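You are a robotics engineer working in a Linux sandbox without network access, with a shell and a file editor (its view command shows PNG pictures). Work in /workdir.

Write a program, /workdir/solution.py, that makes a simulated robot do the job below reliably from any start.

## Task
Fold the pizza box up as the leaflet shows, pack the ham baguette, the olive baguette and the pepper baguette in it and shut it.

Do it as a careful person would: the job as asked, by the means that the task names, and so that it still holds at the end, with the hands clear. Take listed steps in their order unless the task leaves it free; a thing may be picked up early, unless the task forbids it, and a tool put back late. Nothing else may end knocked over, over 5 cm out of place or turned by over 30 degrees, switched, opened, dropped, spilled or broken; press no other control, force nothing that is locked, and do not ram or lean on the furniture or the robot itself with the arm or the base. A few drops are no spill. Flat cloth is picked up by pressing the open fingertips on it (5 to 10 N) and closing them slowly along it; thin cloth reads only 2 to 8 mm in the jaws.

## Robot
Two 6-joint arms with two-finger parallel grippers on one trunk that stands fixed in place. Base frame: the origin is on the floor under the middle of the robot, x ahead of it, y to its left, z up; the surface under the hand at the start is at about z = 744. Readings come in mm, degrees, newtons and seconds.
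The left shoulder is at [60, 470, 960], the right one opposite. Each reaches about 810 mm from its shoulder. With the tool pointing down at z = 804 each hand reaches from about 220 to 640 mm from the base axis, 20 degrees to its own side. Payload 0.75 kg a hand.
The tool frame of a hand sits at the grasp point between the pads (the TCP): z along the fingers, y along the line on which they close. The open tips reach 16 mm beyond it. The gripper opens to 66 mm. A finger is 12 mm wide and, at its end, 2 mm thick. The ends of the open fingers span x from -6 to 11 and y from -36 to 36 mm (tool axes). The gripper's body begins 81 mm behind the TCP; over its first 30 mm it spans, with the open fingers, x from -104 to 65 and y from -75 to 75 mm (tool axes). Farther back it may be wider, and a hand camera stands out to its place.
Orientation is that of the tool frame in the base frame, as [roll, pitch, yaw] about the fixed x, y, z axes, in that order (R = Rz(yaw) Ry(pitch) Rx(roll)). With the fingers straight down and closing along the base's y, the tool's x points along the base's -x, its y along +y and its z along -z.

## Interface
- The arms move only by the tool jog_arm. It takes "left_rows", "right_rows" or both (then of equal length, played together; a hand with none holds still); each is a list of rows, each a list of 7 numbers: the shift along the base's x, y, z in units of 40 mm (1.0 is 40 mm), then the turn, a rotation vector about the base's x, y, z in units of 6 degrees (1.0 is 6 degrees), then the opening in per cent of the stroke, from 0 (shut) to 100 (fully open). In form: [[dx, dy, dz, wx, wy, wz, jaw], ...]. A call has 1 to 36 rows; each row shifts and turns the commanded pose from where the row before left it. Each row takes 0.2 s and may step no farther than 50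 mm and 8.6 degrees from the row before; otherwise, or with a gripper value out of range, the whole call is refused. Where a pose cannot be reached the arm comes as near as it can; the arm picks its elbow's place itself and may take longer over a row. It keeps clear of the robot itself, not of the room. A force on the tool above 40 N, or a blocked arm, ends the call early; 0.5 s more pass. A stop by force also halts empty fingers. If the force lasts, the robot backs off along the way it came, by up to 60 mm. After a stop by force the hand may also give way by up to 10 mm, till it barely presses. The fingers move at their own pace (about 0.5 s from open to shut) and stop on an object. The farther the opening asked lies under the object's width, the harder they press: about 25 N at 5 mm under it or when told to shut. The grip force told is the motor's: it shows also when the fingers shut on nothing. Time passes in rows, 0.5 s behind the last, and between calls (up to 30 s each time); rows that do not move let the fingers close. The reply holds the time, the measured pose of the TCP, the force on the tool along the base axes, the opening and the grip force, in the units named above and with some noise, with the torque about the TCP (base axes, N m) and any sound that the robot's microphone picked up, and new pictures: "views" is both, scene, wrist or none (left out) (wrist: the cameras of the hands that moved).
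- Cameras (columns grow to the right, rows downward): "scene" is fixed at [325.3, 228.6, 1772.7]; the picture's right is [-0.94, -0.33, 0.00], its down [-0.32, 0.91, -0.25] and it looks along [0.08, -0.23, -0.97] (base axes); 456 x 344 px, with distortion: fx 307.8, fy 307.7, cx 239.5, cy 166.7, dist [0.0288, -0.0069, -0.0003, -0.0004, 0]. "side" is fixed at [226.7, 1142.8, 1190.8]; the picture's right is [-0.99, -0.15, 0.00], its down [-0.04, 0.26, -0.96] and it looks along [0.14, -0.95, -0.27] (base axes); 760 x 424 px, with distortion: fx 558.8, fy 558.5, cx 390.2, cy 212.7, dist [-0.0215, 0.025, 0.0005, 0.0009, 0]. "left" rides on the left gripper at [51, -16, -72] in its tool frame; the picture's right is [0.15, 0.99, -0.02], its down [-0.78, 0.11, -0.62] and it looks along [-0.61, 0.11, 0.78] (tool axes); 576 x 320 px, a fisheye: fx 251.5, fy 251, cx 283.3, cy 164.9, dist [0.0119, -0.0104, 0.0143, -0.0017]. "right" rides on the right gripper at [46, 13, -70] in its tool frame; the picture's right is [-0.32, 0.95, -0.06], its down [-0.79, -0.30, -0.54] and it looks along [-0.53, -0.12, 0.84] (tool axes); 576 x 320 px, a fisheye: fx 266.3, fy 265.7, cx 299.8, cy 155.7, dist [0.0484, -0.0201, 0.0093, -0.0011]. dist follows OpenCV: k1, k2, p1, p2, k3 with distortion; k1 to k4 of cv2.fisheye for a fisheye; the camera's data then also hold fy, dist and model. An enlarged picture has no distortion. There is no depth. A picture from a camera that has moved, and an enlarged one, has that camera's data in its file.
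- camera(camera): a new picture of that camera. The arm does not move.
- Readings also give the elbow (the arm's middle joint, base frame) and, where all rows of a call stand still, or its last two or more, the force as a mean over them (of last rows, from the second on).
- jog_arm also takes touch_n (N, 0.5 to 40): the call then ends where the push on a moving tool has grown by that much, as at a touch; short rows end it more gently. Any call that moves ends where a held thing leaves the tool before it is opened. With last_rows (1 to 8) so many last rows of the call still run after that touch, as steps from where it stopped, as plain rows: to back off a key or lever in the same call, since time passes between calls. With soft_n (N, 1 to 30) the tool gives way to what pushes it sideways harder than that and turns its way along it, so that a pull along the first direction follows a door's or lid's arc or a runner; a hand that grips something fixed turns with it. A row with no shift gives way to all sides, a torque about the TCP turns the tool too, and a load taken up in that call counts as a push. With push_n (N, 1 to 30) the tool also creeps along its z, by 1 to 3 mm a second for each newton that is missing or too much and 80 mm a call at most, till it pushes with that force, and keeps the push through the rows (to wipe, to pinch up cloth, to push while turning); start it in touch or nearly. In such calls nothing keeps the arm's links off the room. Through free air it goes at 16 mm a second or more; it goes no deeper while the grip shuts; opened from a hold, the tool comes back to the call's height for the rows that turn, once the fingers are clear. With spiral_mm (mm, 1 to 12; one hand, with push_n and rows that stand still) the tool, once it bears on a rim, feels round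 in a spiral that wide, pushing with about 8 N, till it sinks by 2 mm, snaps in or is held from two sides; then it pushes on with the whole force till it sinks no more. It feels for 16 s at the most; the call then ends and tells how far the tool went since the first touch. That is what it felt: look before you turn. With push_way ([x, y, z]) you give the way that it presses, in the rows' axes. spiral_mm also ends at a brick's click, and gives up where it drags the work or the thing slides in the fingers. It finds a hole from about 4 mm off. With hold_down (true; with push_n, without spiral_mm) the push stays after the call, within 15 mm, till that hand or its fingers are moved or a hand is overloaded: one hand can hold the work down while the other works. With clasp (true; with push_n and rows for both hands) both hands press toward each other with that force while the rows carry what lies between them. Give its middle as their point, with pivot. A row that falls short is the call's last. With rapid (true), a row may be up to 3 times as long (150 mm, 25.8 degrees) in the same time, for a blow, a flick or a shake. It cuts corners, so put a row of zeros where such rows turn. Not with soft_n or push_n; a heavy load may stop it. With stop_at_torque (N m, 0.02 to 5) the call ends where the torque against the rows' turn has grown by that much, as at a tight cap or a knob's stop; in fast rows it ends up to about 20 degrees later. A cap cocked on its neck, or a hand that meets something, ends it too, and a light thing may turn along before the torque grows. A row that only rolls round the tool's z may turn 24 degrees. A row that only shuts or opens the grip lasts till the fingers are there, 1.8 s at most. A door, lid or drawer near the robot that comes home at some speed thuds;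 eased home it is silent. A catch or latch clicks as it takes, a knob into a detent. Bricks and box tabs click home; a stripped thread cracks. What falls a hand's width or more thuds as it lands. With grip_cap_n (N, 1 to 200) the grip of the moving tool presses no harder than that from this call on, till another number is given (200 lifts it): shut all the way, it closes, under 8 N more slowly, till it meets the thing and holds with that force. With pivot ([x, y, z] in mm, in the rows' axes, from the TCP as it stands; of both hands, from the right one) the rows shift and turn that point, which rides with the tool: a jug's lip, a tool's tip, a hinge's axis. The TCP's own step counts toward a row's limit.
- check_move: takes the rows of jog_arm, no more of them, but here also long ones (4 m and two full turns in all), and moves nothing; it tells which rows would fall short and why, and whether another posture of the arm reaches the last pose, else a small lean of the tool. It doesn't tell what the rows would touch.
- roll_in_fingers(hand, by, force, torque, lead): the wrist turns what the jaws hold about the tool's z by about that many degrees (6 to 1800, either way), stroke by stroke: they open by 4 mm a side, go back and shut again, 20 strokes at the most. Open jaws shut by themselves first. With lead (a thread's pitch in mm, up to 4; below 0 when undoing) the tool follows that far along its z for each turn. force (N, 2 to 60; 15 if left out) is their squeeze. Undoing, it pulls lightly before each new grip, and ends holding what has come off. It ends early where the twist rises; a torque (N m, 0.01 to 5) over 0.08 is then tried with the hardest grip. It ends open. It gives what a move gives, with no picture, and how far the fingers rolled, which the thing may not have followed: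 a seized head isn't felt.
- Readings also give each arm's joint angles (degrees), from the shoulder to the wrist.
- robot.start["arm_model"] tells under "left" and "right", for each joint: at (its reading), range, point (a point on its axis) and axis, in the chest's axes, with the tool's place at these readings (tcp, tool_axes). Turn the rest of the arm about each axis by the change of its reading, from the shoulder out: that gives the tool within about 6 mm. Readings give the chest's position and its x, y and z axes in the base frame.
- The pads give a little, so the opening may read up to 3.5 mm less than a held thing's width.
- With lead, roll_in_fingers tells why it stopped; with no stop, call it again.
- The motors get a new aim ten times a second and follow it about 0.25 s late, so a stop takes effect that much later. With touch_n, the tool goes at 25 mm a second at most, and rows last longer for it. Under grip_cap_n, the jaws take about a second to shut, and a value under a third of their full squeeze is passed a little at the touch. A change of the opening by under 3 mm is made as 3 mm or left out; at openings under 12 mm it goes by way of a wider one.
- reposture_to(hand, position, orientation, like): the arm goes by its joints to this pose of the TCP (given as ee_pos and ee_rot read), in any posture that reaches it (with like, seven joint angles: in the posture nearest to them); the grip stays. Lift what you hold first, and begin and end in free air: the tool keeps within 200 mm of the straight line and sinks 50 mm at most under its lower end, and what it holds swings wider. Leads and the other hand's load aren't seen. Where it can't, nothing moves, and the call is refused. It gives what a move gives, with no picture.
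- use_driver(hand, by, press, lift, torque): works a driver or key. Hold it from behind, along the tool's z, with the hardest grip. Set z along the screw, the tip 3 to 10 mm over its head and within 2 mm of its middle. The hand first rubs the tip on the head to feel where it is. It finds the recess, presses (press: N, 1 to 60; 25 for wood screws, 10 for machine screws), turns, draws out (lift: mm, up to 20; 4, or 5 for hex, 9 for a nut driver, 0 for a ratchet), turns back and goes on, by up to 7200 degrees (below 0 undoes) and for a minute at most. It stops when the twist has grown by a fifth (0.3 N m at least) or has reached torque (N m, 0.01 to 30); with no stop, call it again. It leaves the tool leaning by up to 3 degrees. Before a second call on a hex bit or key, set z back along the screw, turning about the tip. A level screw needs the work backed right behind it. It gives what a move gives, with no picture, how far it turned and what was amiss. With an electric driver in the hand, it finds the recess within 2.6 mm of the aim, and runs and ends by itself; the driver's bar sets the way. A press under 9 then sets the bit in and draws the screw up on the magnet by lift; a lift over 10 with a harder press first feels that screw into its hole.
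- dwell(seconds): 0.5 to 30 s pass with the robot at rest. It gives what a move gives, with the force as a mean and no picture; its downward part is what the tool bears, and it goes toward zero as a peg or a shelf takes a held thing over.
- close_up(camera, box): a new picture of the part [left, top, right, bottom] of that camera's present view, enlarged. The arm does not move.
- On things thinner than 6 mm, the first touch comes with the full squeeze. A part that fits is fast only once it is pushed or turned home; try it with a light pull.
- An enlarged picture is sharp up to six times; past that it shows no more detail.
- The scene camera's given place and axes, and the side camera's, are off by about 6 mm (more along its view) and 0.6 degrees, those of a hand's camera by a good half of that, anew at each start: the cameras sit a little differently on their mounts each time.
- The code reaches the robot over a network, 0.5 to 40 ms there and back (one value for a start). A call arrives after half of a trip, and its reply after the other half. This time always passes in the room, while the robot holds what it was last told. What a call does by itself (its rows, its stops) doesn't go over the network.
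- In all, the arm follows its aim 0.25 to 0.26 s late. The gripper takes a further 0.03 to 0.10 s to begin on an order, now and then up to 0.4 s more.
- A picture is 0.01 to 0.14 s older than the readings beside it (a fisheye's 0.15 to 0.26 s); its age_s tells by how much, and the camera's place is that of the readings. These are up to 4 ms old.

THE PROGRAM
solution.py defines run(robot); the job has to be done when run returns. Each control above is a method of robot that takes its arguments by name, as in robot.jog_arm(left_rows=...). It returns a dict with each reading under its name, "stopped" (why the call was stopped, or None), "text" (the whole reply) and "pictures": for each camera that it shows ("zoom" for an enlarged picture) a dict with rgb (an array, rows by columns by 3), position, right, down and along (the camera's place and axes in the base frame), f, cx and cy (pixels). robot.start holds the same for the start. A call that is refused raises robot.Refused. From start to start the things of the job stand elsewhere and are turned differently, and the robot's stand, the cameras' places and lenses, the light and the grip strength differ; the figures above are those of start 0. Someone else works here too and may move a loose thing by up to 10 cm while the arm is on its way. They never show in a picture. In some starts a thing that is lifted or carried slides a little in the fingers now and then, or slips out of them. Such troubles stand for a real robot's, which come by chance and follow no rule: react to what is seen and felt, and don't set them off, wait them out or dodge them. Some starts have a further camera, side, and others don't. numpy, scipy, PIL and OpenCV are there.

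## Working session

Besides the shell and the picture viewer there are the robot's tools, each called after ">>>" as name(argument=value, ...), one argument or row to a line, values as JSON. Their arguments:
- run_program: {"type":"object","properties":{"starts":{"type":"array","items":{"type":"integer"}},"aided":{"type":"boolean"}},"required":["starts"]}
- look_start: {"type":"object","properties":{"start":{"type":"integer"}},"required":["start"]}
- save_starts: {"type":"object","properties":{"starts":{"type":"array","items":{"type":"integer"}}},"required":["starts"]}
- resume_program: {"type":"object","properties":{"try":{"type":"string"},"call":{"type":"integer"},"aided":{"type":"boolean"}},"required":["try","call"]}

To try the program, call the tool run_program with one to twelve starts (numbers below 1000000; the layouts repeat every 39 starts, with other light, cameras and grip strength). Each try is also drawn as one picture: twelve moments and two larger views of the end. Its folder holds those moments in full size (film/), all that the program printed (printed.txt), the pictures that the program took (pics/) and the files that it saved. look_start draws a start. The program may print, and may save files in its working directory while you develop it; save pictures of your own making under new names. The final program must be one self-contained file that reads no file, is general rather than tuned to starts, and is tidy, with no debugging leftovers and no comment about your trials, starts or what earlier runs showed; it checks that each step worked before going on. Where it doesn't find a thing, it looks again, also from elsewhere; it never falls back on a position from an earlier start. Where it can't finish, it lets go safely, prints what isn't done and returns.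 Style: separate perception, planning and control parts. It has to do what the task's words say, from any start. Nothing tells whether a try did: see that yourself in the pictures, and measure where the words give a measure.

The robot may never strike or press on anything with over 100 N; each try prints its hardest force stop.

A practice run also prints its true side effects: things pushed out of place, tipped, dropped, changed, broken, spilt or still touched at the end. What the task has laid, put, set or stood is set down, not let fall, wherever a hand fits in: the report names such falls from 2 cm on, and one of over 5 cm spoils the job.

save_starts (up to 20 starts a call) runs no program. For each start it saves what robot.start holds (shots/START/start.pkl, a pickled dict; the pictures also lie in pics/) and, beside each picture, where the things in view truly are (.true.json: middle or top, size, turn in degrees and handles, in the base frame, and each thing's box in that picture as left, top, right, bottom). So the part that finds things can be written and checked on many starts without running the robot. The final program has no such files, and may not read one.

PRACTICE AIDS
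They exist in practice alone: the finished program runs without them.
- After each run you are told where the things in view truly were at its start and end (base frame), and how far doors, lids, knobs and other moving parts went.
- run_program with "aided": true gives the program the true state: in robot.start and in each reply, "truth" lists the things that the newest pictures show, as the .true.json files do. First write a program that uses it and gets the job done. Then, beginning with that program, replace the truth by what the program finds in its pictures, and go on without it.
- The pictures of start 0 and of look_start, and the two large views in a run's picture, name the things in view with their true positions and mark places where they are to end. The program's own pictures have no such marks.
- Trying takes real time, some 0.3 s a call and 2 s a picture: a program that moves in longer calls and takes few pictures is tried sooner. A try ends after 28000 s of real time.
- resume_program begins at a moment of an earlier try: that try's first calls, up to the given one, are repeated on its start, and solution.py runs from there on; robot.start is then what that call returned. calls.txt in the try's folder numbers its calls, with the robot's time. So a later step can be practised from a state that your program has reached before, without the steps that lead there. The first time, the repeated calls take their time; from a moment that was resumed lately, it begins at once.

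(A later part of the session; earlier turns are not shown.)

```bash
cd /workdir && cat src/f_ctl.py
```

```text
# ======================================================================================
# Control
# ======================================================================================


class Trouble(Exception):
    """A step cannot be carried out."""


class NoWay(Trouble):
    """The hands cannot get to where they are wanted, and have not moved."""


class NotSeen(Trouble):
    """The pictures do not show the box as it is thought to be."""


class Servo:
    """Makes up for the soft joints: their give under load, and their friction.

    It learns the offset between the robot's commanded pose and the one tracked here (6 numbers)
    and how much the friction of the shoulder and the elbow differs from the usual (2 numbers).
    """

    GIVE = vec(0.25, 0.2, 0.12, 0.4, 0.2, 2.0)
    FRICTION = vec(0.17, 0.48, 0.4, 0.2, 0.25, 0.2)
    LOAD_FRICTION = vec(0, 0.09, 0, 0, 0, 0)
    SCATTER = vec(0.16, 0.22, 0.3, 0.33, 0.26, 0.4)

    def __init__(self, chain):
        self.chain = chain
        self.mean = np.zeros(8)
        self.cov = np.diag(vec(2.5, 2.5, 6, 1.2, 1.2, 0.6, 0.08, 0.08) ** 2)

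    def band(self, q):
        extra = vec(0, *self.mean[6:], 0, 0, 0)
        return self.FRICTION + self.LOAD_FRICTION * np.abs(self.chain.gravity(q)) + extra

    def command(self, q, sense, push):
        """The pose to command so that joints moving in `sense` rest at `q` and press with `push`."""
        torque = self.chain.gravity(q) - np.degrees(self.chain.jacobian(q)[:3].T @ push) / 1000
        tcp, rot = self.chain.pose(q - self.GIVE * torque + self.band(q) * sense)
        return tcp - self.mean[:3], rot @ turn(-self.mean[3:6])

    def learn(self, wanted, reached, sense, travel):
        """Update from the end of a move through free air."""
        use = travel > self.band(reached) + 0.3
        if not use.any() or abs(reached[4]) < 12 or reached[2] < 25:
            return
        inverse = np.linalg.inv(self.chain.jacobian(reached))
        inverse[:, 3:] = inverse[:, 3:] @ self.chain.pose(reached)[1]
        h = np.c_[inverse, -np.diag(sense)[:, 1:3]][use]
        gain = self.cov @ h.T @ np.linalg.inv(h @ self.cov @ h.T + np.diag(self.SCATTER[use] ** 2))
        self.mean = self.mean + gain @ (reached - wanted)[use]
        self.cov = self.cov - gain @ h @ self.cov + np.diag(vec(0.1, 0.1, 0.15, 0.02, 0.02, 0.02, 0, 0) ** 2)


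class Arm:
    """One arm. Poses are true ones, of the point midway between the fingertips."""

    def __init__(self, name, start):
        self.name = name
        model = start["arm_model"][name]
        self.chain = Chain(vec(*start["chest position"]) + vec(*model["point"][1]))
        self.signs = np.where([1, 0, 0, 1, 0, 1], np.sign(model["axis"][0][2]), 1)
        self.servo = Servo(self.chain)
        self.zero_error = np.zeros(6)
        self.read(start)
        self.gap, self.at_work = self.width, False
        self.restart()

    def read(self, reply):
        rot = Rotation.from_euler("xyz", reply[self.name + "_ee_rot"], degrees=True).as_matrix()
        self.read_pose = vec(*reply[self.name + "_ee_pos"]), rot
        coarse = vec(*reply[self.name + "_joint angles"])[[0, 1, 3, 4, 5, 6]] * self.signs
        fine = self.chain.joints(*self.read_pose)
        self.q_read = fine if np.abs(fine - coarse).max() < 3 else coarse
        self.width = reply[self.name + "_grip_width"]
        self.force = vec(*reply[self.name + "_contact_force"])

    def restart(self):
        """Take up the commanded pose afresh from where the arm rests."""
        self.sense, self.travel, self.push = np.zeros(6), np.zeros(6), np.zeros(3)
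        self.q_aim = self.q_read.copy()
        self.sent = self.servo.command(self.q_read, self.sense, self.push)
        self.servo.cov = self.servo.cov + np.diag(vec(2, 2, 3.5, 0.5, 0.5, 0.4, 0, 0) ** 2)

    @property
    def q(self):
        return self.q_read + self.zero_error

    @property
    def pose(self):
        return self.chain.tip_pose(self.q)

    @property
    def aim(self):
        return Key(*self.chain.tip_pose(self.q_aim + self.zero_error), self.gap, push=self.push)

    def line(self, keys):
        """Rows of (joints, gap, push) on straight lines through keys."""
        last, q, path = self.aim, self.q_aim + self.zero_error, []
        for key in keys:
            swing = turn_of(key.rot @ last.rot.T)
            n = int(max(np.linalg.norm(key.tip - last.tip) / key.step, np.linalg.norm(swing) / min(key.step, 6.5),
                        abs(key.gap - last.gap) / (3 * key.step)) + 0.8) or 1
            for t in np.arange(1, n + 1) / n:
                before, q = q, self.chain.solve(last.tip + t * (key.tip - last.tip), turn(t * swing) @ last.rot)
                jump = np.abs(q - before).max()
                if not jump < 50:
                    raise Trouble(f"the {self.name} hand cannot reach {np.round(key.tip)}")
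                path += [(part, last.gap + t * (key.gap - last.gap), last.push + t * (key.push - last.push))
                         for part in np.linspace(before, q, int(jump / 12) + 2)[1:]]
            last = key
        return path

    def rows_to(self, q, gap, push):
        """The rows that take the joints to `q`, with sag and friction made up for."""
        q = q - self.zero_error
        change = q - self.q_aim
        sense = np.where(np.abs(change) > 0.01, np.sign(change), self.sense)
        self.travel = np.where(sense == self.sense, self.travel, 0) + np.abs(change)
        tcp, rot = self.servo.command(q, sense, push)
        shift, swing = tcp - self.sent[0], turn_of(rot @ self.sent[1].T)
        self.sense, self.q_aim, self.sent, self.gap, self.push = sense, q, (tcp, rot), gap, push
        n = int(max(np.linalg.norm(shift) / 49, np.linalg.norm(swing) / 8.5)) + 1
        return [[*(shift / 40 / n).tolist(), *(swing / 6 / n).tolist(), self.jaw]] * n

    @property
    def jaw(self):
        return float(np.clip(100 * self.gap / STROKE, 0, 100))


class Rig:
    """The robot's two arms."""

    def __init__(self, robot):
        self.robot = robot
        self.arms = {name: Arm(name, robot.start) for name in HANDS}
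        self.chains = {name: arm.chain for name, arm in self.arms.items()}
        self.clicks = 0

    def call(self, control, **arguments):
        reply = getattr(self.robot, control)(**arguments)
        if "left_ee_pos" in reply:
            for arm in self.arms.values():
                arm.read(reply)
        self.clicks += sum(line.count("click") for line in reply["text"].splitlines() if line.startswith("heard"))
        return reply

    def play(self, paths, free=False, carrying=False, **options):
        """Run paths ({arm: [(joints, gap, push), ...]}) together."""
        length = max(len(path) for path in paths.values())
        done = stops = 0
        while done < length:
            rows, steps = {arm: [] for arm in paths}, []
            while done < length and len(steps) <= 32:
                for arm, path in paths.items():
                    rows[arm] += arm.rows_to(*path[min(done, len(path) - 1)])
                steps += [done] * (max(len(r) for r in rows.values()) - len(steps))
                for arm in paths:
                    rows[arm] += [[0.0] * 6 + [arm.jaw]] * (len(steps) - len(rows[arm]))
                done += 1
            reply = self.call("jog_arm", **{arm.name + "_rows": r for arm, r in rows.items()}, **options)
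            stopped = reply["stopped"] or "out of reach" in reply["text"] and "a pose is out of reach"
            if stopped:
                for arm in paths:
                    arm.restart()
                stops += 1
                if carrying or stops > 12 or "held thing" not in stopped:
                    raise Trouble(stopped)
                done = steps[max(int(re.search(r"row (\d+)|$", stopped)[1] or 0) - 1, 0)]
        for arm in paths:
            if free:
                arm.servo.learn(arm.q_aim, arm.q_read, arm.sense, arm.travel)
            arm.travel = np.zeros(6)

    def follow(self, arm, keys, holder=None, **options):
        """Go through keys; a holder braces against the level part of their push."""
        paths, arm.at_work = {arm: arm.line(keys)}, True
        if holder:
            q, down = holder.q_aim + holder.zero_error, holder.push[2]
            paths[holder] = [(q, holder.gap, vec(*-push[:2], down)) for _, _, push in paths[arm]]
        self.play(paths, **options)

    def reach(self, arm, most=24.0):
        """Bear harder in the way of the present push till the hand has got to its aim."""
        q, key = arm.q_aim + arm.zero_error, arm.aim
        way, force = unit(key.push), np.linalg.norm(key.push)
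        while force <= most and way @ (key.tip - arm.pose[0]) > 0.7:
            arm.q_aim = arm.q_read.copy()
            self.play({arm: [(q, key.gap, way * (force - 2))]})
            force += min(0.8 + 0.6 * way @ (key.tip - arm.pose[0]), 4)

    def swing(self, outwards):
        """Swing both arms aside, high above the table."""
        routes = {arm: Route(arm.chain, [arm.q, parked(hand, outwards)], (STROKE, STROKE))
                  for hand, arm in self.arms.items()}
        self.play({arm: [(q, STROKE, np.zeros(3)) for q in route.joints] for arm, route in routes.items()}, free=True)

    def travel(self, room, box, goals):
        """Take hands through the air to their goals: a key, or joint angles."""
        starts = {hand: (arm.q_aim + arm.zero_error, arm.gap) for hand, arm in self.arms.items()}
        goals = {hand: (self.chains[hand].solve(goal.tip, goal.rot), goal.gap) if isinstance(goal, Key)
                 else (goal, STROKE) for hand, goal in goals.items()}
        if not all(np.isfinite(q).all() for q, _ in goals.values()):
            raise NoWay("a hand cannot reach where it is needed")
        cost, routes = plan_routes(self.chains, room, box, starts, goals)
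        if cost > 200:
            raise NoWay("there is no free way for the hands")
        self.play({self.arms[hand]: [(q, gap, np.zeros(3)) for q, gap in rows] for hand, rows in routes.items()},
                  free=True, grip_cap_n=200)
        for hand in goals:
            self.arms[hand].at_work = False

    def allows(self, ways):
        """Whether the robot would take its hands, one after the other, through keys ({arm: keys})."""
        rows = {arm: [] for arm in ways}
        for arm, keys in ways.items():
            joints = [arm.chain.solve(key.tip, key.rot) - arm.zero_error for key in keys]
            if not np.isfinite(joints).all():
                return False
            poses = [arm.sent, *(arm.servo.command(q, 0, key.push) for q, key in zip(joints, keys))]
            for (a, b), other in product(zip(poses, poses[1:]), ways):
                move = np.r_[(b[0] - a[0]) / 40, turn_of(b[1] @ a[1].T) / 6] * (other is arm)
                rows[other].append([*move.tolist(), other.jaw])
        reply = self.call("check_move", **{arm.name + "_rows": r for arm, r in rows.items()})
        return "every row is in reach" in reply["text"]

    def let_go(self, *arms):
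        """Stop pushing, open the jaws, and draw each hand back by the first way that is open to it."""
        paths, backs = {}, []
        for arm in arms:
            arm.q_aim = arm.q_read.copy()
            eased = lifted(arm.aim, 0)
            loose = replace(eased, gap=np.clip(max(arm.gap, arm.width + 10), 36, STROKE))
            paths[arm] = arm.line([eased, loose, loose, loose])
            backs.append([(arm, lifted(loose, 0, length * unit(rise * UP - loose.rot[:, 2]), step=15))
                          for length, rise in product((48, 24), (1, 9, 0))])
        if paths:
            self.play(paths)
        for arm, back in sum(zip(*backs), ()):
            with suppress(Trouble):
                if arm in paths and self.allows({arm: [back]}):
                    self.play({arm: arm.line([back])})
                    del paths[arm]

    def press(self, arm, key, newtons):
        """Set the hand down at a key, then bear straight down from where it rests."""
        self.follow(arm, [lifted(key, 8), replace(key, push=-6 * UP, step=4)])
        arm.q_aim, arm.sense = arm.q_read.copy(), vec(0, 1, 0, 0, 0, 0)
        self.play({arm: [(arm.q, arm.gap, -newtons * UP)]})
```

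```bash
cd /workdir && sed -n 1,300p src/c_see.py
```

```text
# ======================================================================================
# Perception: pictures, and the things on the table
# ======================================================================================

TABLE_HEIGHT = 742.0
LEAFLET = vec(420, 193, 265)
TRAY = vec(161, 261, 28)
LOAF = vec(125, 44, 16)


def grid(*axes):
    return np.stack(np.meshgrid(*axes, indexing="ij"), -1).reshape(-1, len(axes)).astype(float)


def ramp(values, low, high):
    return np.clip((values - low) / (high - low), 0, 1)


def sample(image, pixels):
    return map_coordinates(image, [pixels[..., 1], pixels[..., 0]], order=1)


def paint(image, pixels, value):
    cv2.fillConvexPoly(image, cv2.convexHull(np.int32(pixels.round())), value)


class Picture:
    """A picture with its camera's pose, and maps of what its pixels show, judged against the table's colour.

    Warmth is 0 for the table and 1 for the card; the food is redder. Dark pixels are none of the three.
    """

    def __init__(self, data, white=None, card=0.42):
        self.position, self.axes = vec(*data["position"]), np.c_[data["right"], data["down"], data["along"]]
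        self.focal, self.centre = vec(data["f"], data.get("fy", data["f"])), vec(data["cx"], data["cy"])
        self.fisheye, self.dist = data.get("model") == "fisheye", data.get("dist", np.zeros(5))
        rgb = cv2.GaussianBlur(np.float32(data["rgb"]), (0, 0), 0.7)
        self.white, self.card = self.table_colour(rgb) if white is None else white, card
        self.red, self.green, self.blue = np.moveaxis(rgb / self.white + 0.06, -1, 0)
        self.warmth = np.log(self.red / self.blue) / card
        lit = ramp(self.red, 0.26, 0.34)
        self.tan = ramp(self.warmth, 0.33, 0.67) * lit
        self.clear = ramp(self.warmth, 0.67, 0.33) * ramp(self.red, 0.42, 0.52)
        self.redness = np.log(self.red / self.green) / card * lit

    def table_colour(self, rgb):
        pixels = self.project(grid(range(250, 700, 10), range(-450, 450, 10), [TABLE_HEIGHT]))
        colours = np.stack([sample(channel, pixels) for channel in np.moveaxis(rgb, -1, 0)], -1)
        blue = colours[:, 2]
        return np.median(colours[blue >= np.percentile(blue[blue > 0], 75)], axis=0)

    def project(self, points):
        local, k = (points - self.position) @ self.axes, self.dist
        radius = np.hypot(local[..., 0], local[..., 1]) + 1e-9
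        if self.fisheye:
            r = np.arctan2(radius, local[..., 2])
            r = r * np.polyval([*k[3::-1], 1], np.minimum(r, 1.5) ** 2)
        else:
            r = radius / np.maximum(local[..., 2], 1)
            r = r * np.polyval([k[4], k[1], k[0], 1], np.minimum(r, 1.2) ** 2)
        return self.centre + self.focal * local[..., :2] * (r / radius)[..., None]

    def scale(self, points):
        """Pixels to a millimetre."""
        return self.focal[0] / np.linalg.norm(points - self.position, axis=-1)

    @cached_property
    def grain(self):
        """Strength and doubled direction of the edges in and round the card, and where they can be told."""
        known = cv2.erode(np.minimum(self.tan + self.clear, 1), np.ones((5, 5)))
        slopes = [np.gradient(cv2.GaussianBlur(image, (0, 0), 0.8)) for image in (np.log(self.red), 0.4 * self.warmth)]
        doubled = sum((x + 1j * y) ** 2 for y, x in slopes)
        doubled *= known * cv2.dilate(self.tan, np.ones((5, 5))) / (np.abs(doubled) + 0.035 ** 2)
        return [cv2.GaussianBlur(part, (0, 0), 1.5) for part in (doubled.real, doubled.imag, known)]

    def across(self, points, tangents, outwards):
        """Where edges lie in the picture, their outward normals there, and the pixels they move a millimetre."""
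        pixels = self.project(points)
        rates = self.project(points[:, None] + 0.1 * np.eye(3)) / 0.1 - pixels[:, None] / 0.1
        normals = unit((tangents[:, None] @ rates)[:, 0, ::-1] * (1, -1))
        rates = (rates @ normals[..., None])[..., 0]
        signs = np.sign((rates * outwards).sum(1))[:, None]
        return pixels, signs * normals, signs * rates


def find_steps(image, inside, outside, pixels, normals, reach, least):
    """How far along each normal the image steps down from `inside` to `outside`; NaN where it doesn't."""
    offsets = np.arange(-np.ceil(np.max(reach)) - 3, np.ceil(np.max(reach)) + 3.1, 0.5)
    lines = pixels[:, None] + offsets[:, None] * normals[:, None]
    aside = 2 * normals[:, None, ::-1] * (1, -1)
    one, other = (values[:, 3:-9] - values[:, 9:-3]
                  for values in sample(image, np.array([lines + aside, lines - aside])))
    drops, offsets = (one + other) / 2, offsets[6:-6]
    valid = ((sample(inside, lines[:, :-12]) > 0.5) & (sample(outside, lines[:, 12:]) > 0.5)
             & (np.minimum(one, other) > np.maximum(least, 0.6 * drops)) & (np.abs(offsets) <= np.c_[reach]))
    peaks = (valid * drops * (1 - 0.5 * np.abs(offsets) / np.c_[reach])).argmax(1)
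    weights = np.maximum(drops, 0) ** 4 * (np.abs(offsets - offsets[peaks, None]) <= 2) + 1e-12
    return np.where(valid.any(1), weights @ offsets / weights.sum(1), np.nan)


def finger_edges():
    """Points, tangents and outward normals of the open fingers' outline, as the hand's camera sees it."""
    edges = np.array([[(13.5, 45.1, -24), (8.5, 35.2, 0), (1, 0, 0)], [(8.5, 33, 0.8), (-1.7, 33, 0.8), (0, 0, 1)],
                      [(-1.7, 33, 0), (-6, 33, -24), (-1, 0, 0)]])
    return np.array([(a + t * (b - a), unit(b - a), out) for a, b, out in np.r_[edges, edges * (1, -1, 1)]
                     for t in np.linspace(0.2, 0.8, 7)]).transpose(1, 0, 2)


def camera_mount(picture, tip, rot):
    """Place and axes of a hand's camera in the tool's axes, set right by the fingertips; and whether they showed."""
    points, tangents, outwards = finger_edges() @ rot.T
    shift, dark = np.zeros(3), ramp(picture.red, 0.45, 0.35)
    for reach in (28, 20, 12, 6, 3, 3):
        pixels, normals, rates = picture.across(tip + shift + points, tangents, outwards)
        offsets = find_steps(-picture.red, dark, 1 - dark, pixels, normals, reach, 0.08)
        weights = np.nan_to_num(1 / (1 + (2 * offsets / reach) ** 2))
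        shift += np.linalg.solve(rates.T * weights @ rates + np.eye(3) / 9,
                                 rates.T @ (weights * np.nan_to_num(offsets)) - shift / 9)
    return ((picture.position - tip - shift) @ rot, rot.T @ picture.axes), weights.mean() > 0.6


def posed(points, poses):
    """Points set down at each of several poses (x, y, z, yaw)."""
    c, s = cos(poses[..., 3:]), sin(poses[..., 3:])
    x, y, z = points.T
    return poses[..., None, :3] + np.stack([c * x - s * y, s * x + c * y, z + 0 * c], -1)


class Pattern:
    """Points on a thing, and points beside it, by which it is found in a map of a picture."""

    def __init__(self, inside, outside):
        self.points = np.r_[inside, outside]
        self.weights = np.r_[np.full(len(inside), 1 / len(inside)), np.full(len(outside), -1 / len(outside))]

    def score(self, picture, image, poses):
        return np.concatenate([sample(image, picture.project(posed(self.points, part))) @ self.weights
                               for part in np.array_split(poses, len(poses) // 2000 + 1)])

    def find(self, picture, image, poses, step, swing):
        """The best pose, and its score, from first guesses that lie `step` mm and `swing` degrees apart."""
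        moves = grid(*[(-1, 0, 1)] * 2, [0], (-1, 0, 1))
        scale = picture.scale(poses[:, :3].mean(0))
        for level in range(6):
            scores = self.score(picture, cv2.GaussianBlur(image, (0, 0), scale * max(step / 2, 3)), poses)
            best = poses[np.argsort(-scores)[:24 >> level or 1]]
            step, swing = step / 2, swing / 2
            poses = (best[:, None] + moves * (step, step, 0, swing)).reshape(-1, 4)
        return best[0], scores.max()


def around(centre, reach, step, yaws):
    offsets = np.arange(-reach, reach + 1, step)
    return np.r_[centre, 0] + grid(offsets, offsets, [0], yaws)


def find_leaflet(picture, image, height):
    """The leaflet's pose, by its three rows of drawings and the paper between them."""
    def on_sheet(places):
        return np.array([(x, rise * cos(60) - LEAFLET[1] / 2, rise * sin(60)) for x, rise in places])

    drawings = [*product((-153, -50, 48, 150), (140, 225)), *product((-160, -130, -45, -5, 110, 144), (45, 62))]
    paper = [*product((-195, -101, 0, 99, 195), (100, 182, 270)), *product((-90, 50, 72, 180, 198), (25, 50, 75))]
    guesses = grid(range(460, 1000, 16), range(-640, 640, 16), [height], range(-138, -41, 8))
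    return Pattern(on_sheet(drawings), on_sheet(paper)).find(picture, image, guesses, 16, 8)


def loaf_outline(length, width):
    """Points round a baguette."""
    angles, straight = np.arange(15, 360, 30), (length - width) / 2
    ends = np.c_[np.sign(cos(angles)) * straight + width / 2 * cos(angles), width / 2 * sin(angles), 0 * angles]
    return np.r_[ends, grid(np.linspace(-0.8, 0.8, 7) * straight, (-width / 2, width / 2), [0])]


def find_loaves(picture, guesses, count):
    """The poses of the baguettes that lie near any of the guesses, by their crust, which is redder than the filling."""
    crust, filling = loaf_outline(108, 30) + 2 * UP, grid(range(-36, 37, 9), (-3, 3), [4])
    pattern = Pattern(crust, np.r_[loaf_outline(138, 54) + 2 * UP, filling])
    reds = sample(picture.redness, picture.project(posed(crust, guesses[::len(guesses) // 500 + 1])))
    image, loaves = ramp(picture.redness, 0.5, np.percentile(np.r_[reds[reds > 0.6], 0.72], 90)), []
    while len(loaves) < count:
        pose, score = pattern.find(picture, image, guesses, 12, 15)
        if score < 0.2:
            break
        loaves.append(pose)
        paint(image, picture.project(posed(loaf_outline(134, 50), pose)), 0)
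    return loaves


def name_loaves(picture, loaves):
    """Tell three baguettes apart: ham is the least yellow, and pepper greener than olive."""
    tops = picture.project(posed(grid(range(-45, 46, 2), range(-10, 11, 2), [7]), np.array(loaves)))
    red, green, blue = (sample(channel, tops) for channel in (picture.red, picture.green, picture.blue))
    ham = np.percentile(green / blue, 25, axis=1).argmin()
    olive, pepper = sorted({0, 1, 2} - {ham}, key=lambda i: np.percentile(green[i] / red[i] * green[i], 25))
    return {"ham": loaves[ham], "olive": loaves[olive], "pepper": loaves[pepper]}


def follow_loaves(loaves, expected):
    """Tell baguettes apart by where they were last, allowing that one has been moved."""
    def strain(order):
        return sum(np.linalg.norm(loaf[:2] - place[:2]) ** 0.5 for loaf, place in zip(order, expected.values()))

    return dict(zip(expected, min(permutations(loaves), key=strain)))


def rectangle(size, count=2):
    along = np.linspace(-0.5, 0.5, count)
    return np.r_[grid((-0.5, 0.5), along, [0]), grid(along, (-0.5, 0.5), [0])] * size


def find_tray(picture, centre):
    """The pose and size of the tray that lies about `centre`, by its rim, which is darker than the table."""
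    def best(guesses, sizes, swing):
        finds = [(*Pattern(rectangle(size - 6, 16), rectangle(size + 14, 16))
                  .find(picture, image, guesses, 8, swing), size) for size in sizes]
        return max(finds, key=lambda find: find[1])[::2]

    brightest = cv2.dilate(np.minimum(picture.red, 1.1), np.ones([2 * int(9 * picture.scale(centre)) + 3] * 2))
    image, parts = ramp(picture.red / brightest, 0.9, 0.6) * (brightest > 0.5), np.linspace(0.9, 1.1, 6)
    pose, _ = best(around(centre, 104, 8, range(-90, 90, 6)), np.outer(parts, TRAY), 6)
    return best(around(pose[:3], 24, 8, pose[3] + vec(-3, 0, 3)), grid(parts, parts, [1]) * TRAY, 3)


# ======================================================================================
# Perception: the box's pose and folds, and the errors of cameras and arms
# ======================================================================================


def lineage(name):
    return [name, *lineage(PANELS[name][0])] if PANELS[name][0] else []


def slab_planes(outline):
    normals = np.cross(unit(np.roll(outline, -1, 0) - outline), UP)
    planes = np.r_[np.c_[normals, (normals * outline).sum(1)], [(0, 0, 1, CARD / 2), (0, 0, -1, CARD / 2)]]
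    return np.resize(planes, (9, 4))


PANEL_NAMES = list(PANELS)
STRIPS = {"front": ("rim", "inner"), "back": ("lid",)}
SLABS = np.array([slab_planes(panel[3]) for panel in PANELS.values()])
MOVED_BY = np.array([[other in lineage(name) for other in PANELS] for name in PANELS])
EDGES = np.concatenate([np.insert(np.hstack(outline_points(panel[3], 7)), 6, i, axis=1)
                        for i, panel in enumerate(PANELS.values())])


def moved_with(names):
    """Which panels move when the named creases do."""
    return MOVED_BY[:, [PANEL_NAMES.index(name) for name in names]].any(1)


class Contour:
    """Points on the edges of the box's panels that are in sight from `eye`."""

    def __init__(self, box, eye, panels=None):
        rots, shifts = (np.array(parts) for parts in zip(*map(box.frame, PANELS)))
        self.normals = SLABS[..., :3] @ rots.transpose(0, 2, 1)
        self.heights = SLABS[..., 3] + (self.normals @ (shifts - eye)[..., None])[..., 0]
        edges = EDGES if panels is None else EDGES[panels[EDGES[:, 6].astype(int)]]
        panel = edges[:, 6].astype(int)
        points, outwards = ((rots[panel] @ edges[:, i:i + 3, None])[..., 0] for i in (0, 3))
        faces, rays = rots[panel, :, 2], points + shifts[panel] - eye
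        rays += CARD / 2 * faces * np.sign((rays * faces).sum(1) * -(rays * outwards).sum(1))[:, None]
        tangents = np.cross(faces, outwards)
        aside = unit(np.cross(tangents, rays))
        aside *= np.sign((aside * outwards).sum(1))[:, None]
        lengths = np.linalg.norm(rays, axis=1)
        near, far = (self.hits(unit(rays + np.c_[room] * aside)) for room in (0.5, 1.5 + lengths / 200))
        depth = np.minimum(near, far)
        turned = np.abs((faces * rots[depth.argmin(1), :, 2]).sum(1)) < cos(25)
        seen = (near.min(1) > lengths - 3) & (turned | (depth.min(1) > lengths + 12))
        self.points, self.tangents, self.outwards = (v[seen] for v in (eye + rays, tangents, aside))
        self.panel, self.against_table = panel[seen], np.isinf(depth.min(1))[seen]

    def hits(self, rays):
        """How far each ray goes till it meets each panel."""
        slopes = (rays @ self.normals.reshape(-1, 3).T).reshape(len(rays), -1, 9) + 1e-12
        lengths = self.heights / slopes
        enter, leave = np.where(slopes < 0, lengths, 0).max(2), np.where(slopes > 0, lengths, np.inf).min(2)
        return np.where(enter < leave, enter, np.inf)


def box_pattern(box, picture):
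    contour = Contour(box, picture.position)
    return Pattern(*(box.local(contour.points + room * contour.outwards)[contour.against_table][::2]
                     for room in (-7, 7)))


def fold_evidence(box, pictures, name):
    """How well a panel, and those that hang on it, match the edges in the pictures."""
    total = 0.0
    for picture in pictures:
        contour = Contour(box, picture.position, MOVED_BY[:, PANEL_NAMES.index(name)])
        pixels, normals, _ = picture.across(contour.points, contour.tangents, contour.outwards)
        (x, y), (straight, slanted, known) = normals.T, (sample(part, pixels) for part in picture.grain)
        inside, outside = (picture.project(contour.points + room * contour.outwards) for room in (-2.5, 4))
        wrong = sample(picture.clear, inside) + contour.against_table * sample(picture.tan, outside)
```

```bash
cd /workdir && sed -n 301,589p src/c_see.py
```

```text
        spacing = np.linalg.norm(picture.project(contour.points + 7 * contour.tangents) - pixels, axis=1)
        total += np.minimum(spacing / 5, 1) @ (straight * (x * x - y * y) + slanted * 2 * x * y
                                               - 0.15 * known - 0.3 * wrong)
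    return total


def find_fold(box, pictures, name, spans):
    """A crease's angle within its span, and by how much that matches better than clearly different ones.

    A wall can only be told together with the strip that hangs on it, so that strip's angles are given too.
    The strip stays bent far only while it holds its wall upright.
    """
    strip = STRIPS.get(name, ())
    names, columns = (name, *strip), [0] + [1] * len(strip)

    def scores(options):
        evidence = [fold_evidence(box.folded(dict(zip(names, angles))), pictures, name) for angles in options]
        return evidence - np.abs(options - [box.folds[crease] for crease in names]).mean(1) / 60

    steps = (5, 2) if strip else (3,)
    options = grid(*(np.arange(*spans[crease], step) for crease, step in zip(names, steps)))[:, columns]
    if name == "front":
        options = np.r_[options * (1, 1, 0), options * (1, 1, 1 if box.folds["inner"] > 75 else 1 / 3)]
    options = options[(options[:, 1:] < 66).all(1) | (options[:, 0] > 75)]
    coarse = scores(options)
    near = options[coarse.argmax()] + grid(*[range(-2, 3)] * len(steps))[:, columns]
    fine = scores(near)
    best = near[fine.argmax()]
    return dict(zip(names, best)), fine.max() - coarse[np.abs((options - best).sum(1)) > 12].max(initial=-np.inf)


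def span_about(angle):
    """The angles that a crease may be found at; left alone, none stays bent far past square."""
    return min(angle, 100) + vec(-22, 15)


def box_mask(box, picture):
    mask = np.zeros(picture.red.shape, np.uint8)
    for name, panel in PANELS.items():
        outline = np.linspace(panel[3], np.roll(panel[3], -1, 0), 8, endpoint=False, axis=1).reshape(-1, 3)
        for face in (-CARD / 2, CARD / 2):
            pixels = np.clip(picture.project(box.place(name, outline + face * UP)), -5000, 5000)
            cv2.fillPoly(mask, [np.int32(16 * pixels)], 1, shift=4)
    return mask


def twists(points, axes):
    """Velocity at the origin and rate of turn, for a degree about each axis."""
    return np.radians(np.c_[np.cross(points, axes), axes])


class Tracker:
    """A Kalman filter over the box's pose and folds, the scene camera's mount, and the arms' joint errors.

    An arm's error has a lasting part, and a passing one that changes with its posture.
    """

    POSE, PLACE, FOLDS, SCENE = np.r_[:4], np.r_[0, 1, 3], np.r_[4:19], np.r_[19:25]
    LASTING = {"left": np.r_[25:31], "right": np.r_[31:37]}
    PASSING = {"left": np.r_[37:43], "right": np.r_[43:49]}
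    PLAY = vec(0.15, 0.15, 0.2, 0.4, 0.3, 0.5)

    def __init__(self, chains, pose):
        self.chains, self.mean, self.locked = chains, np.r_[pose, np.zeros(45)], {}
        self.cov = np.diag(np.r_[30, 30, 8, 5, [0.3] * 15, 6, 6, 10, [0.6] * 3, [1.5, 1, 1, 4, 2, 4] * 2,
                                 self.PLAY, self.PLAY] ** 2)

    @property
    def box(self):
        return Box(self.mean[:3], self.mean[3], zip(PANELS, self.mean[self.FOLDS]))

    def joint_error(self, hand):
        return self.mean[self.LASTING[hand]] + self.mean[self.PASSING[hand]]

    def assume(self, which, values, spread):
        """Forget what was known of some numbers."""
        self.mean[which], self.cov[which], self.cov[:, which] = values, 0, 0
        self.loosen(which, spread)

    def loosen(self, which, spread):
        self.cov[which, which] += np.square(spread)

    def assume_folds(self, folds):
        self.mean[self.FOLDS] = list(self.box.folded(folds).folds.values())

    def predict(self):
        """Allow for what happens between two looks: the arms move, the box shifts, and creases give."""
        self.assume_folds(self.locked)
        raised = moved_with(compress(PANELS, self.mean[self.FOLDS] > 7))
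        loose = raised & ~np.isin(PANEL_NAMES, list(self.locked))
        self.assume(self.FOLDS, raised * self.mean[self.FOLDS], np.where(loose, 3, 0.4))
        self.loosen(self.PLACE, (7, 7, 2))
        for hand in HANDS:
            self.assume(self.PASSING[hand], 0, self.PLAY)

    def place_camera(self, view):
        """Put a view's camera where it is now thought to be; returns how each number moves it."""
        moves = np.zeros((len(self.mean), 6))
        if view.camera in HANDS:
            points, axes, tcp, rot = self.chains[view.camera].frames(view.joints + self.joint_error(view.camera))
            view.picture.position, view.picture.axes = tcp + rot @ (view.mount[0] + TIP * UP), rot @ view.mount[1]
            moves[self.LASTING[view.camera]] = moves[self.PASSING[view.camera]] = twists(points, axes)
        else:
            shift, swing = self.mean[self.SCENE].reshape(2, 3)
            view.picture.position, view.picture.axes = view.mount[0] + shift, turn(swing) @ view.mount[1]
            moves[self.SCENE] = np.r_[np.eye(3, 6), twists(view.picture.position, np.eye(3))]
        return moves

    def measure(self, view, panels, part):
        """The outline's offsets (in units of their noise), how each number changes them, and which are not hidden."""
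        moves, box, picture = -self.place_camera(view), self.box, view.picture
        moves[self.POSE] = np.r_[np.eye(3, 6), twists(box.origin, UP[None])]
        middles, axes = zip(*map(box.crease, PANEL_NAMES[1:]))
        moves[self.FOLDS[1:]] = twists(np.array(middles), -np.array(axes)[:, :, 1])
        contour = Contour(box, picture.position, panels)
        pixels, normals, rates = picture.across(contour.points, contour.tangents, contour.outwards)
        known = picture.tan + picture.clear
        use = contour.against_table & (sample(known, pixels + 3 * normals) * sample(known, pixels - 3 * normals) > 0.6)
        slopes = np.c_[rates, np.cross(contour.points, rates)][use] @ moves.T
        slopes[:, self.FOLDS] *= MOVED_BY[contour.panel[use]]
        if not use.any():
            return np.zeros(0), slopes, np.zeros(0)
        noise = np.hypot(0.7, 0.7 * picture.scale(contour.points[use]))
        reach = 2.5 * noise + part * np.minimum(2.5 * np.sqrt((slopes @ self.cov * slopes).sum(1)), 50)
        offsets = find_steps(picture.warmth, picture.tan * (picture.warmth < 1.6), picture.clear,
                             pixels[use], normals[use], reach, 0.15)
        return offsets / noise, slopes / noise[:, None], reach / noise

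    def fit(self, views, panels=None):
        """Update from the box's outline; returns the share of it that matches, and the new covariance."""
        prior, information = self.mean.copy(), np.linalg.inv(self.cov)
        for part in (1, 1, 0.6, 0.35, 0.2, 0.1, 0, 0):
            measured = [self.measure(view, panels, part) for view in views]
            offsets, slopes, reach = (np.concatenate(parts) for parts in zip(*measured))
            weights = np.nan_to_num(0.25 / (1 + (2.5 * offsets / reach) ** 2) ** 2) / (reach / 2.5)
            total = information + slopes.T * weights @ slopes
            self.mean += np.linalg.solve(total, slopes.T @ (weights * np.nan_to_num(offsets))
                                         + information @ (prior - self.mean))
        return [np.isfinite(offsets) for offsets, _, _ in measured], np.linalg.inv(total)


@dataclass
class View:
    camera: str
    picture: Picture
    mount: tuple
    joints: np.ndarray = None


class Eyes:
    """Takes pictures, and keeps each camera's colours and mount, and which creases have moved unseen."""

    def __init__(self, rig):
        self.rig, self.tracker, self.tray, self.unsure = rig, None, None, {}
        self.colours, self.mounts = {}, {}
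        self.overview = self.view("scene", rig.robot.start["pictures"]["scene"]).picture

    def view(self, camera, data):
        picture = Picture(data, *self.colours.get(camera, ()))
        self.colours[camera] = picture.white, picture.card
        view = View(camera, picture, (picture.position, picture.axes))
        if camera in HANDS:
            arm = self.rig.arms[camera]
            mount, sure = self.mounts.get(camera) or camera_mount(picture, *arm.chain.tip_pose(arm.q_read))
            self.mounts[camera] = sure and (mount, sure)
            view = View(camera, picture, mount, arm.q_read)
        if self.tracker:
            self.tracker.place_camera(view)
        return view

    def take(self, camera):
        return self.view(camera, self.rig.call("camera", camera=camera)["pictures"][camera])

    def close_up(self, points):
        pixels, size = self.overview.project(points), vec(*self.overview.red.shape[::-1])
        half = size * min((np.ptp(pixels, axis=0) / 2 / size).max() + 0.05, 0.5)
        middle = np.clip((pixels.min(0) + pixels.max(0)) / 2, half, size - half)
        reply = self.rig.call("close_up", camera="scene", box=[int(v) for v in (*middle - half, *middle + half)])
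        return self.view("scene", reply["pictures"]["zoom"])

    def box_view(self):
        """A close view of the box, with room for panels that may not have been folded."""
        box = self.tracker.box
        unfolded = box.folded({name: low for name, (low, _) in self.unsure.items()})
        return self.close_up(np.r_[box.surface(), unfolded.surface()])

    def learn_colours(self, view):
        """Take the colours of card and table from both sides of the blank's outline."""
        picture = view.picture
        contour = Contour(self.tracker.box, picture.position)
        card, table = (sample(picture.warmth, pixels)[sample(shown, pixels) > 0.5] for pixels, shown in (
            (picture.project(contour.points - 12 * contour.outwards), picture.tan),
            (picture.project(contour.points + 12 * contour.outwards), picture.clear)))
        if min(len(card), len(table)) > 30:
            cast = np.exp(np.median(table) * picture.card * vec(0.5, 0, -0.5))
            self.colours[view.camera] = picture.white * cast, picture.card * (np.median(card) - np.median(table))

    def update(self, views):
        """Fit the box to the views and tell whether it matches the first; others that it doesn't are left out."""
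        tracker = self.tracker
        tracker.predict()
        before = tracker.mean.copy()
        while True:
            matches, cov = tracker.fit(views, ~moved_with(self.unsure))
            first, *shares = [(match.sum() + 8) / (len(match) + 8) for match in matches]
            if min(shares, default=1) > 0.6:
                break
            tracker.mean = before.copy()
            views = views[:1] + [view for view, share in zip(views[1:], shares) if share > min(shares)]
        if first < 0.73 or sum(map(sum, matches)) < 30:
            tracker.mean = before
            return False
        tracker.cov = cov
        for hand, arm in self.rig.arms.items():
            arm.zero_error = tracker.joint_error(hand)
        return True

    def expect(self, touches):
        """Note the creases that a stroke will move, the chief one first, with the span that each may be left in."""
        folds, names = self.tracker.box.folds, (touches[0], *compress(PANELS, moved_with(touches)))
        self.unsure = {name: span_about(folds[name]) for name in names}

    def allow_for(self, folds):
        """Widen the spans of creases that are about to be bent."""
        for name in folds.keys() & self.unsure.keys():
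            angles = (*self.unsure[name], *span_about(folds[name]))
            self.unsure[name] = min(angles), max(angles)

    def find_folds(self, views, spans, least=3.5):
        """Measure creases, each within its span; returns the ones that showed clearly."""
        clear = []
        for name in PANELS:
            if name in spans and name not in (*self.tracker.locked, *STRIPS["front"], *clear):
                folds, margin = find_fold(self.tracker.box, [view.picture for view in views], name, spans)
                if margin > least:
                    self.tracker.assume_folds(folds)
                    clear += folds
        return clear

    def find_box(self):
        """Search the whole table for the box, in about the shape that it is thought to have."""
        picture, known = self.take("scene").picture, self.tracker
        box = known.box if known else Box(vec(400, 0, TABLE_HEIGHT), 0)
        yaws = box.yaw + (np.arange(-42, 43, 6) if known else np.arange(-180, 180, 6))
        guesses = grid(range(180, 680, 16), range(-480, 400, 16), box.origin[2:], yaws)
        pose, score = box_pattern(box, picture).find(picture, picture.tan - picture.clear, guesses, 16, 6)
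        if score < 0.6:
            return False
        self.tracker = known or Tracker(self.rig.chains, pose)
        before = self.tracker.mean.copy()
        self.tracker.assume(Tracker.PLACE, pose[Tracker.PLACE], (15, 15, 4))
        views = [self.box_view()]
        if self.update(views):
            return True
        if known:
            self.tracker.fit(views, ~moved_with(self.unsure))
            self.find_folds(views, {name: (min(box.folds[name], 0) - 18, np.clip(box.folds[name], 0, 85) + 30)
                                    for name in PANEL_NAMES[1:]} | self.unsure)
            if self.update(views):
                return True
        self.tracker.mean = before
        self.tracker = known
        return False

    def find_room(self, expected, count):
        """The leaflet's pose, the tray's pose and size, and the poses by name of the `count` baguettes in sight."""
        box, picture = self.tracker.box, self.take("scene").picture
        guesses = grid(range(160, 760, 12), range(-600, 600, 12), [box.origin[2] + LOAF[2]], range(0, 180, 15))
        loaves, others = find_loaves(picture, guesses, count), box_mask(box, picture)
        for loaf in loaves:
            paint(others, picture.project(posed(loaf_outline(150, 70), loaf)), 1)
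        leaflet, score = find_leaflet(picture, (picture.tan - picture.clear) * (1 - others), box.origin[2])
        near = [place[:2] for place in (*loaves, *expected.values(), self.tray) if place is not None]
        if score < 0.9 or not near:
            return None
        guesses = guesses[cdist(guesses[:, :2], near).min(1) < 150]
        picture = self.close_up(guesses[:, :3]).picture
        loaves = find_loaves(picture, guesses, count)
        if len(loaves) < count:
            return None
        centre = np.mean(loaves, axis=0) if self.tray is None else self.tray
        self.tray, size = find_tray(picture, vec(*centre[:2], box.origin[2] + 11))
        named = name_loaves(picture, loaves) if loaves and not expected else follow_loaves(loaves, expected)
        return leaflet, (self.tray, size), named

    def find_loaf(self, hand, loaf):
        """A baguette's pose as the hand's camera sees it, if it still lies about where it did."""
        found = find_loaves(self.take(hand).picture, around(loaf[:3], 96, 12, loaf[3] + np.arange(-45, 46, 15)), 3)
        return next((pose for pose in found if np.linalg.norm(pose - loaf) < 18), None)
```

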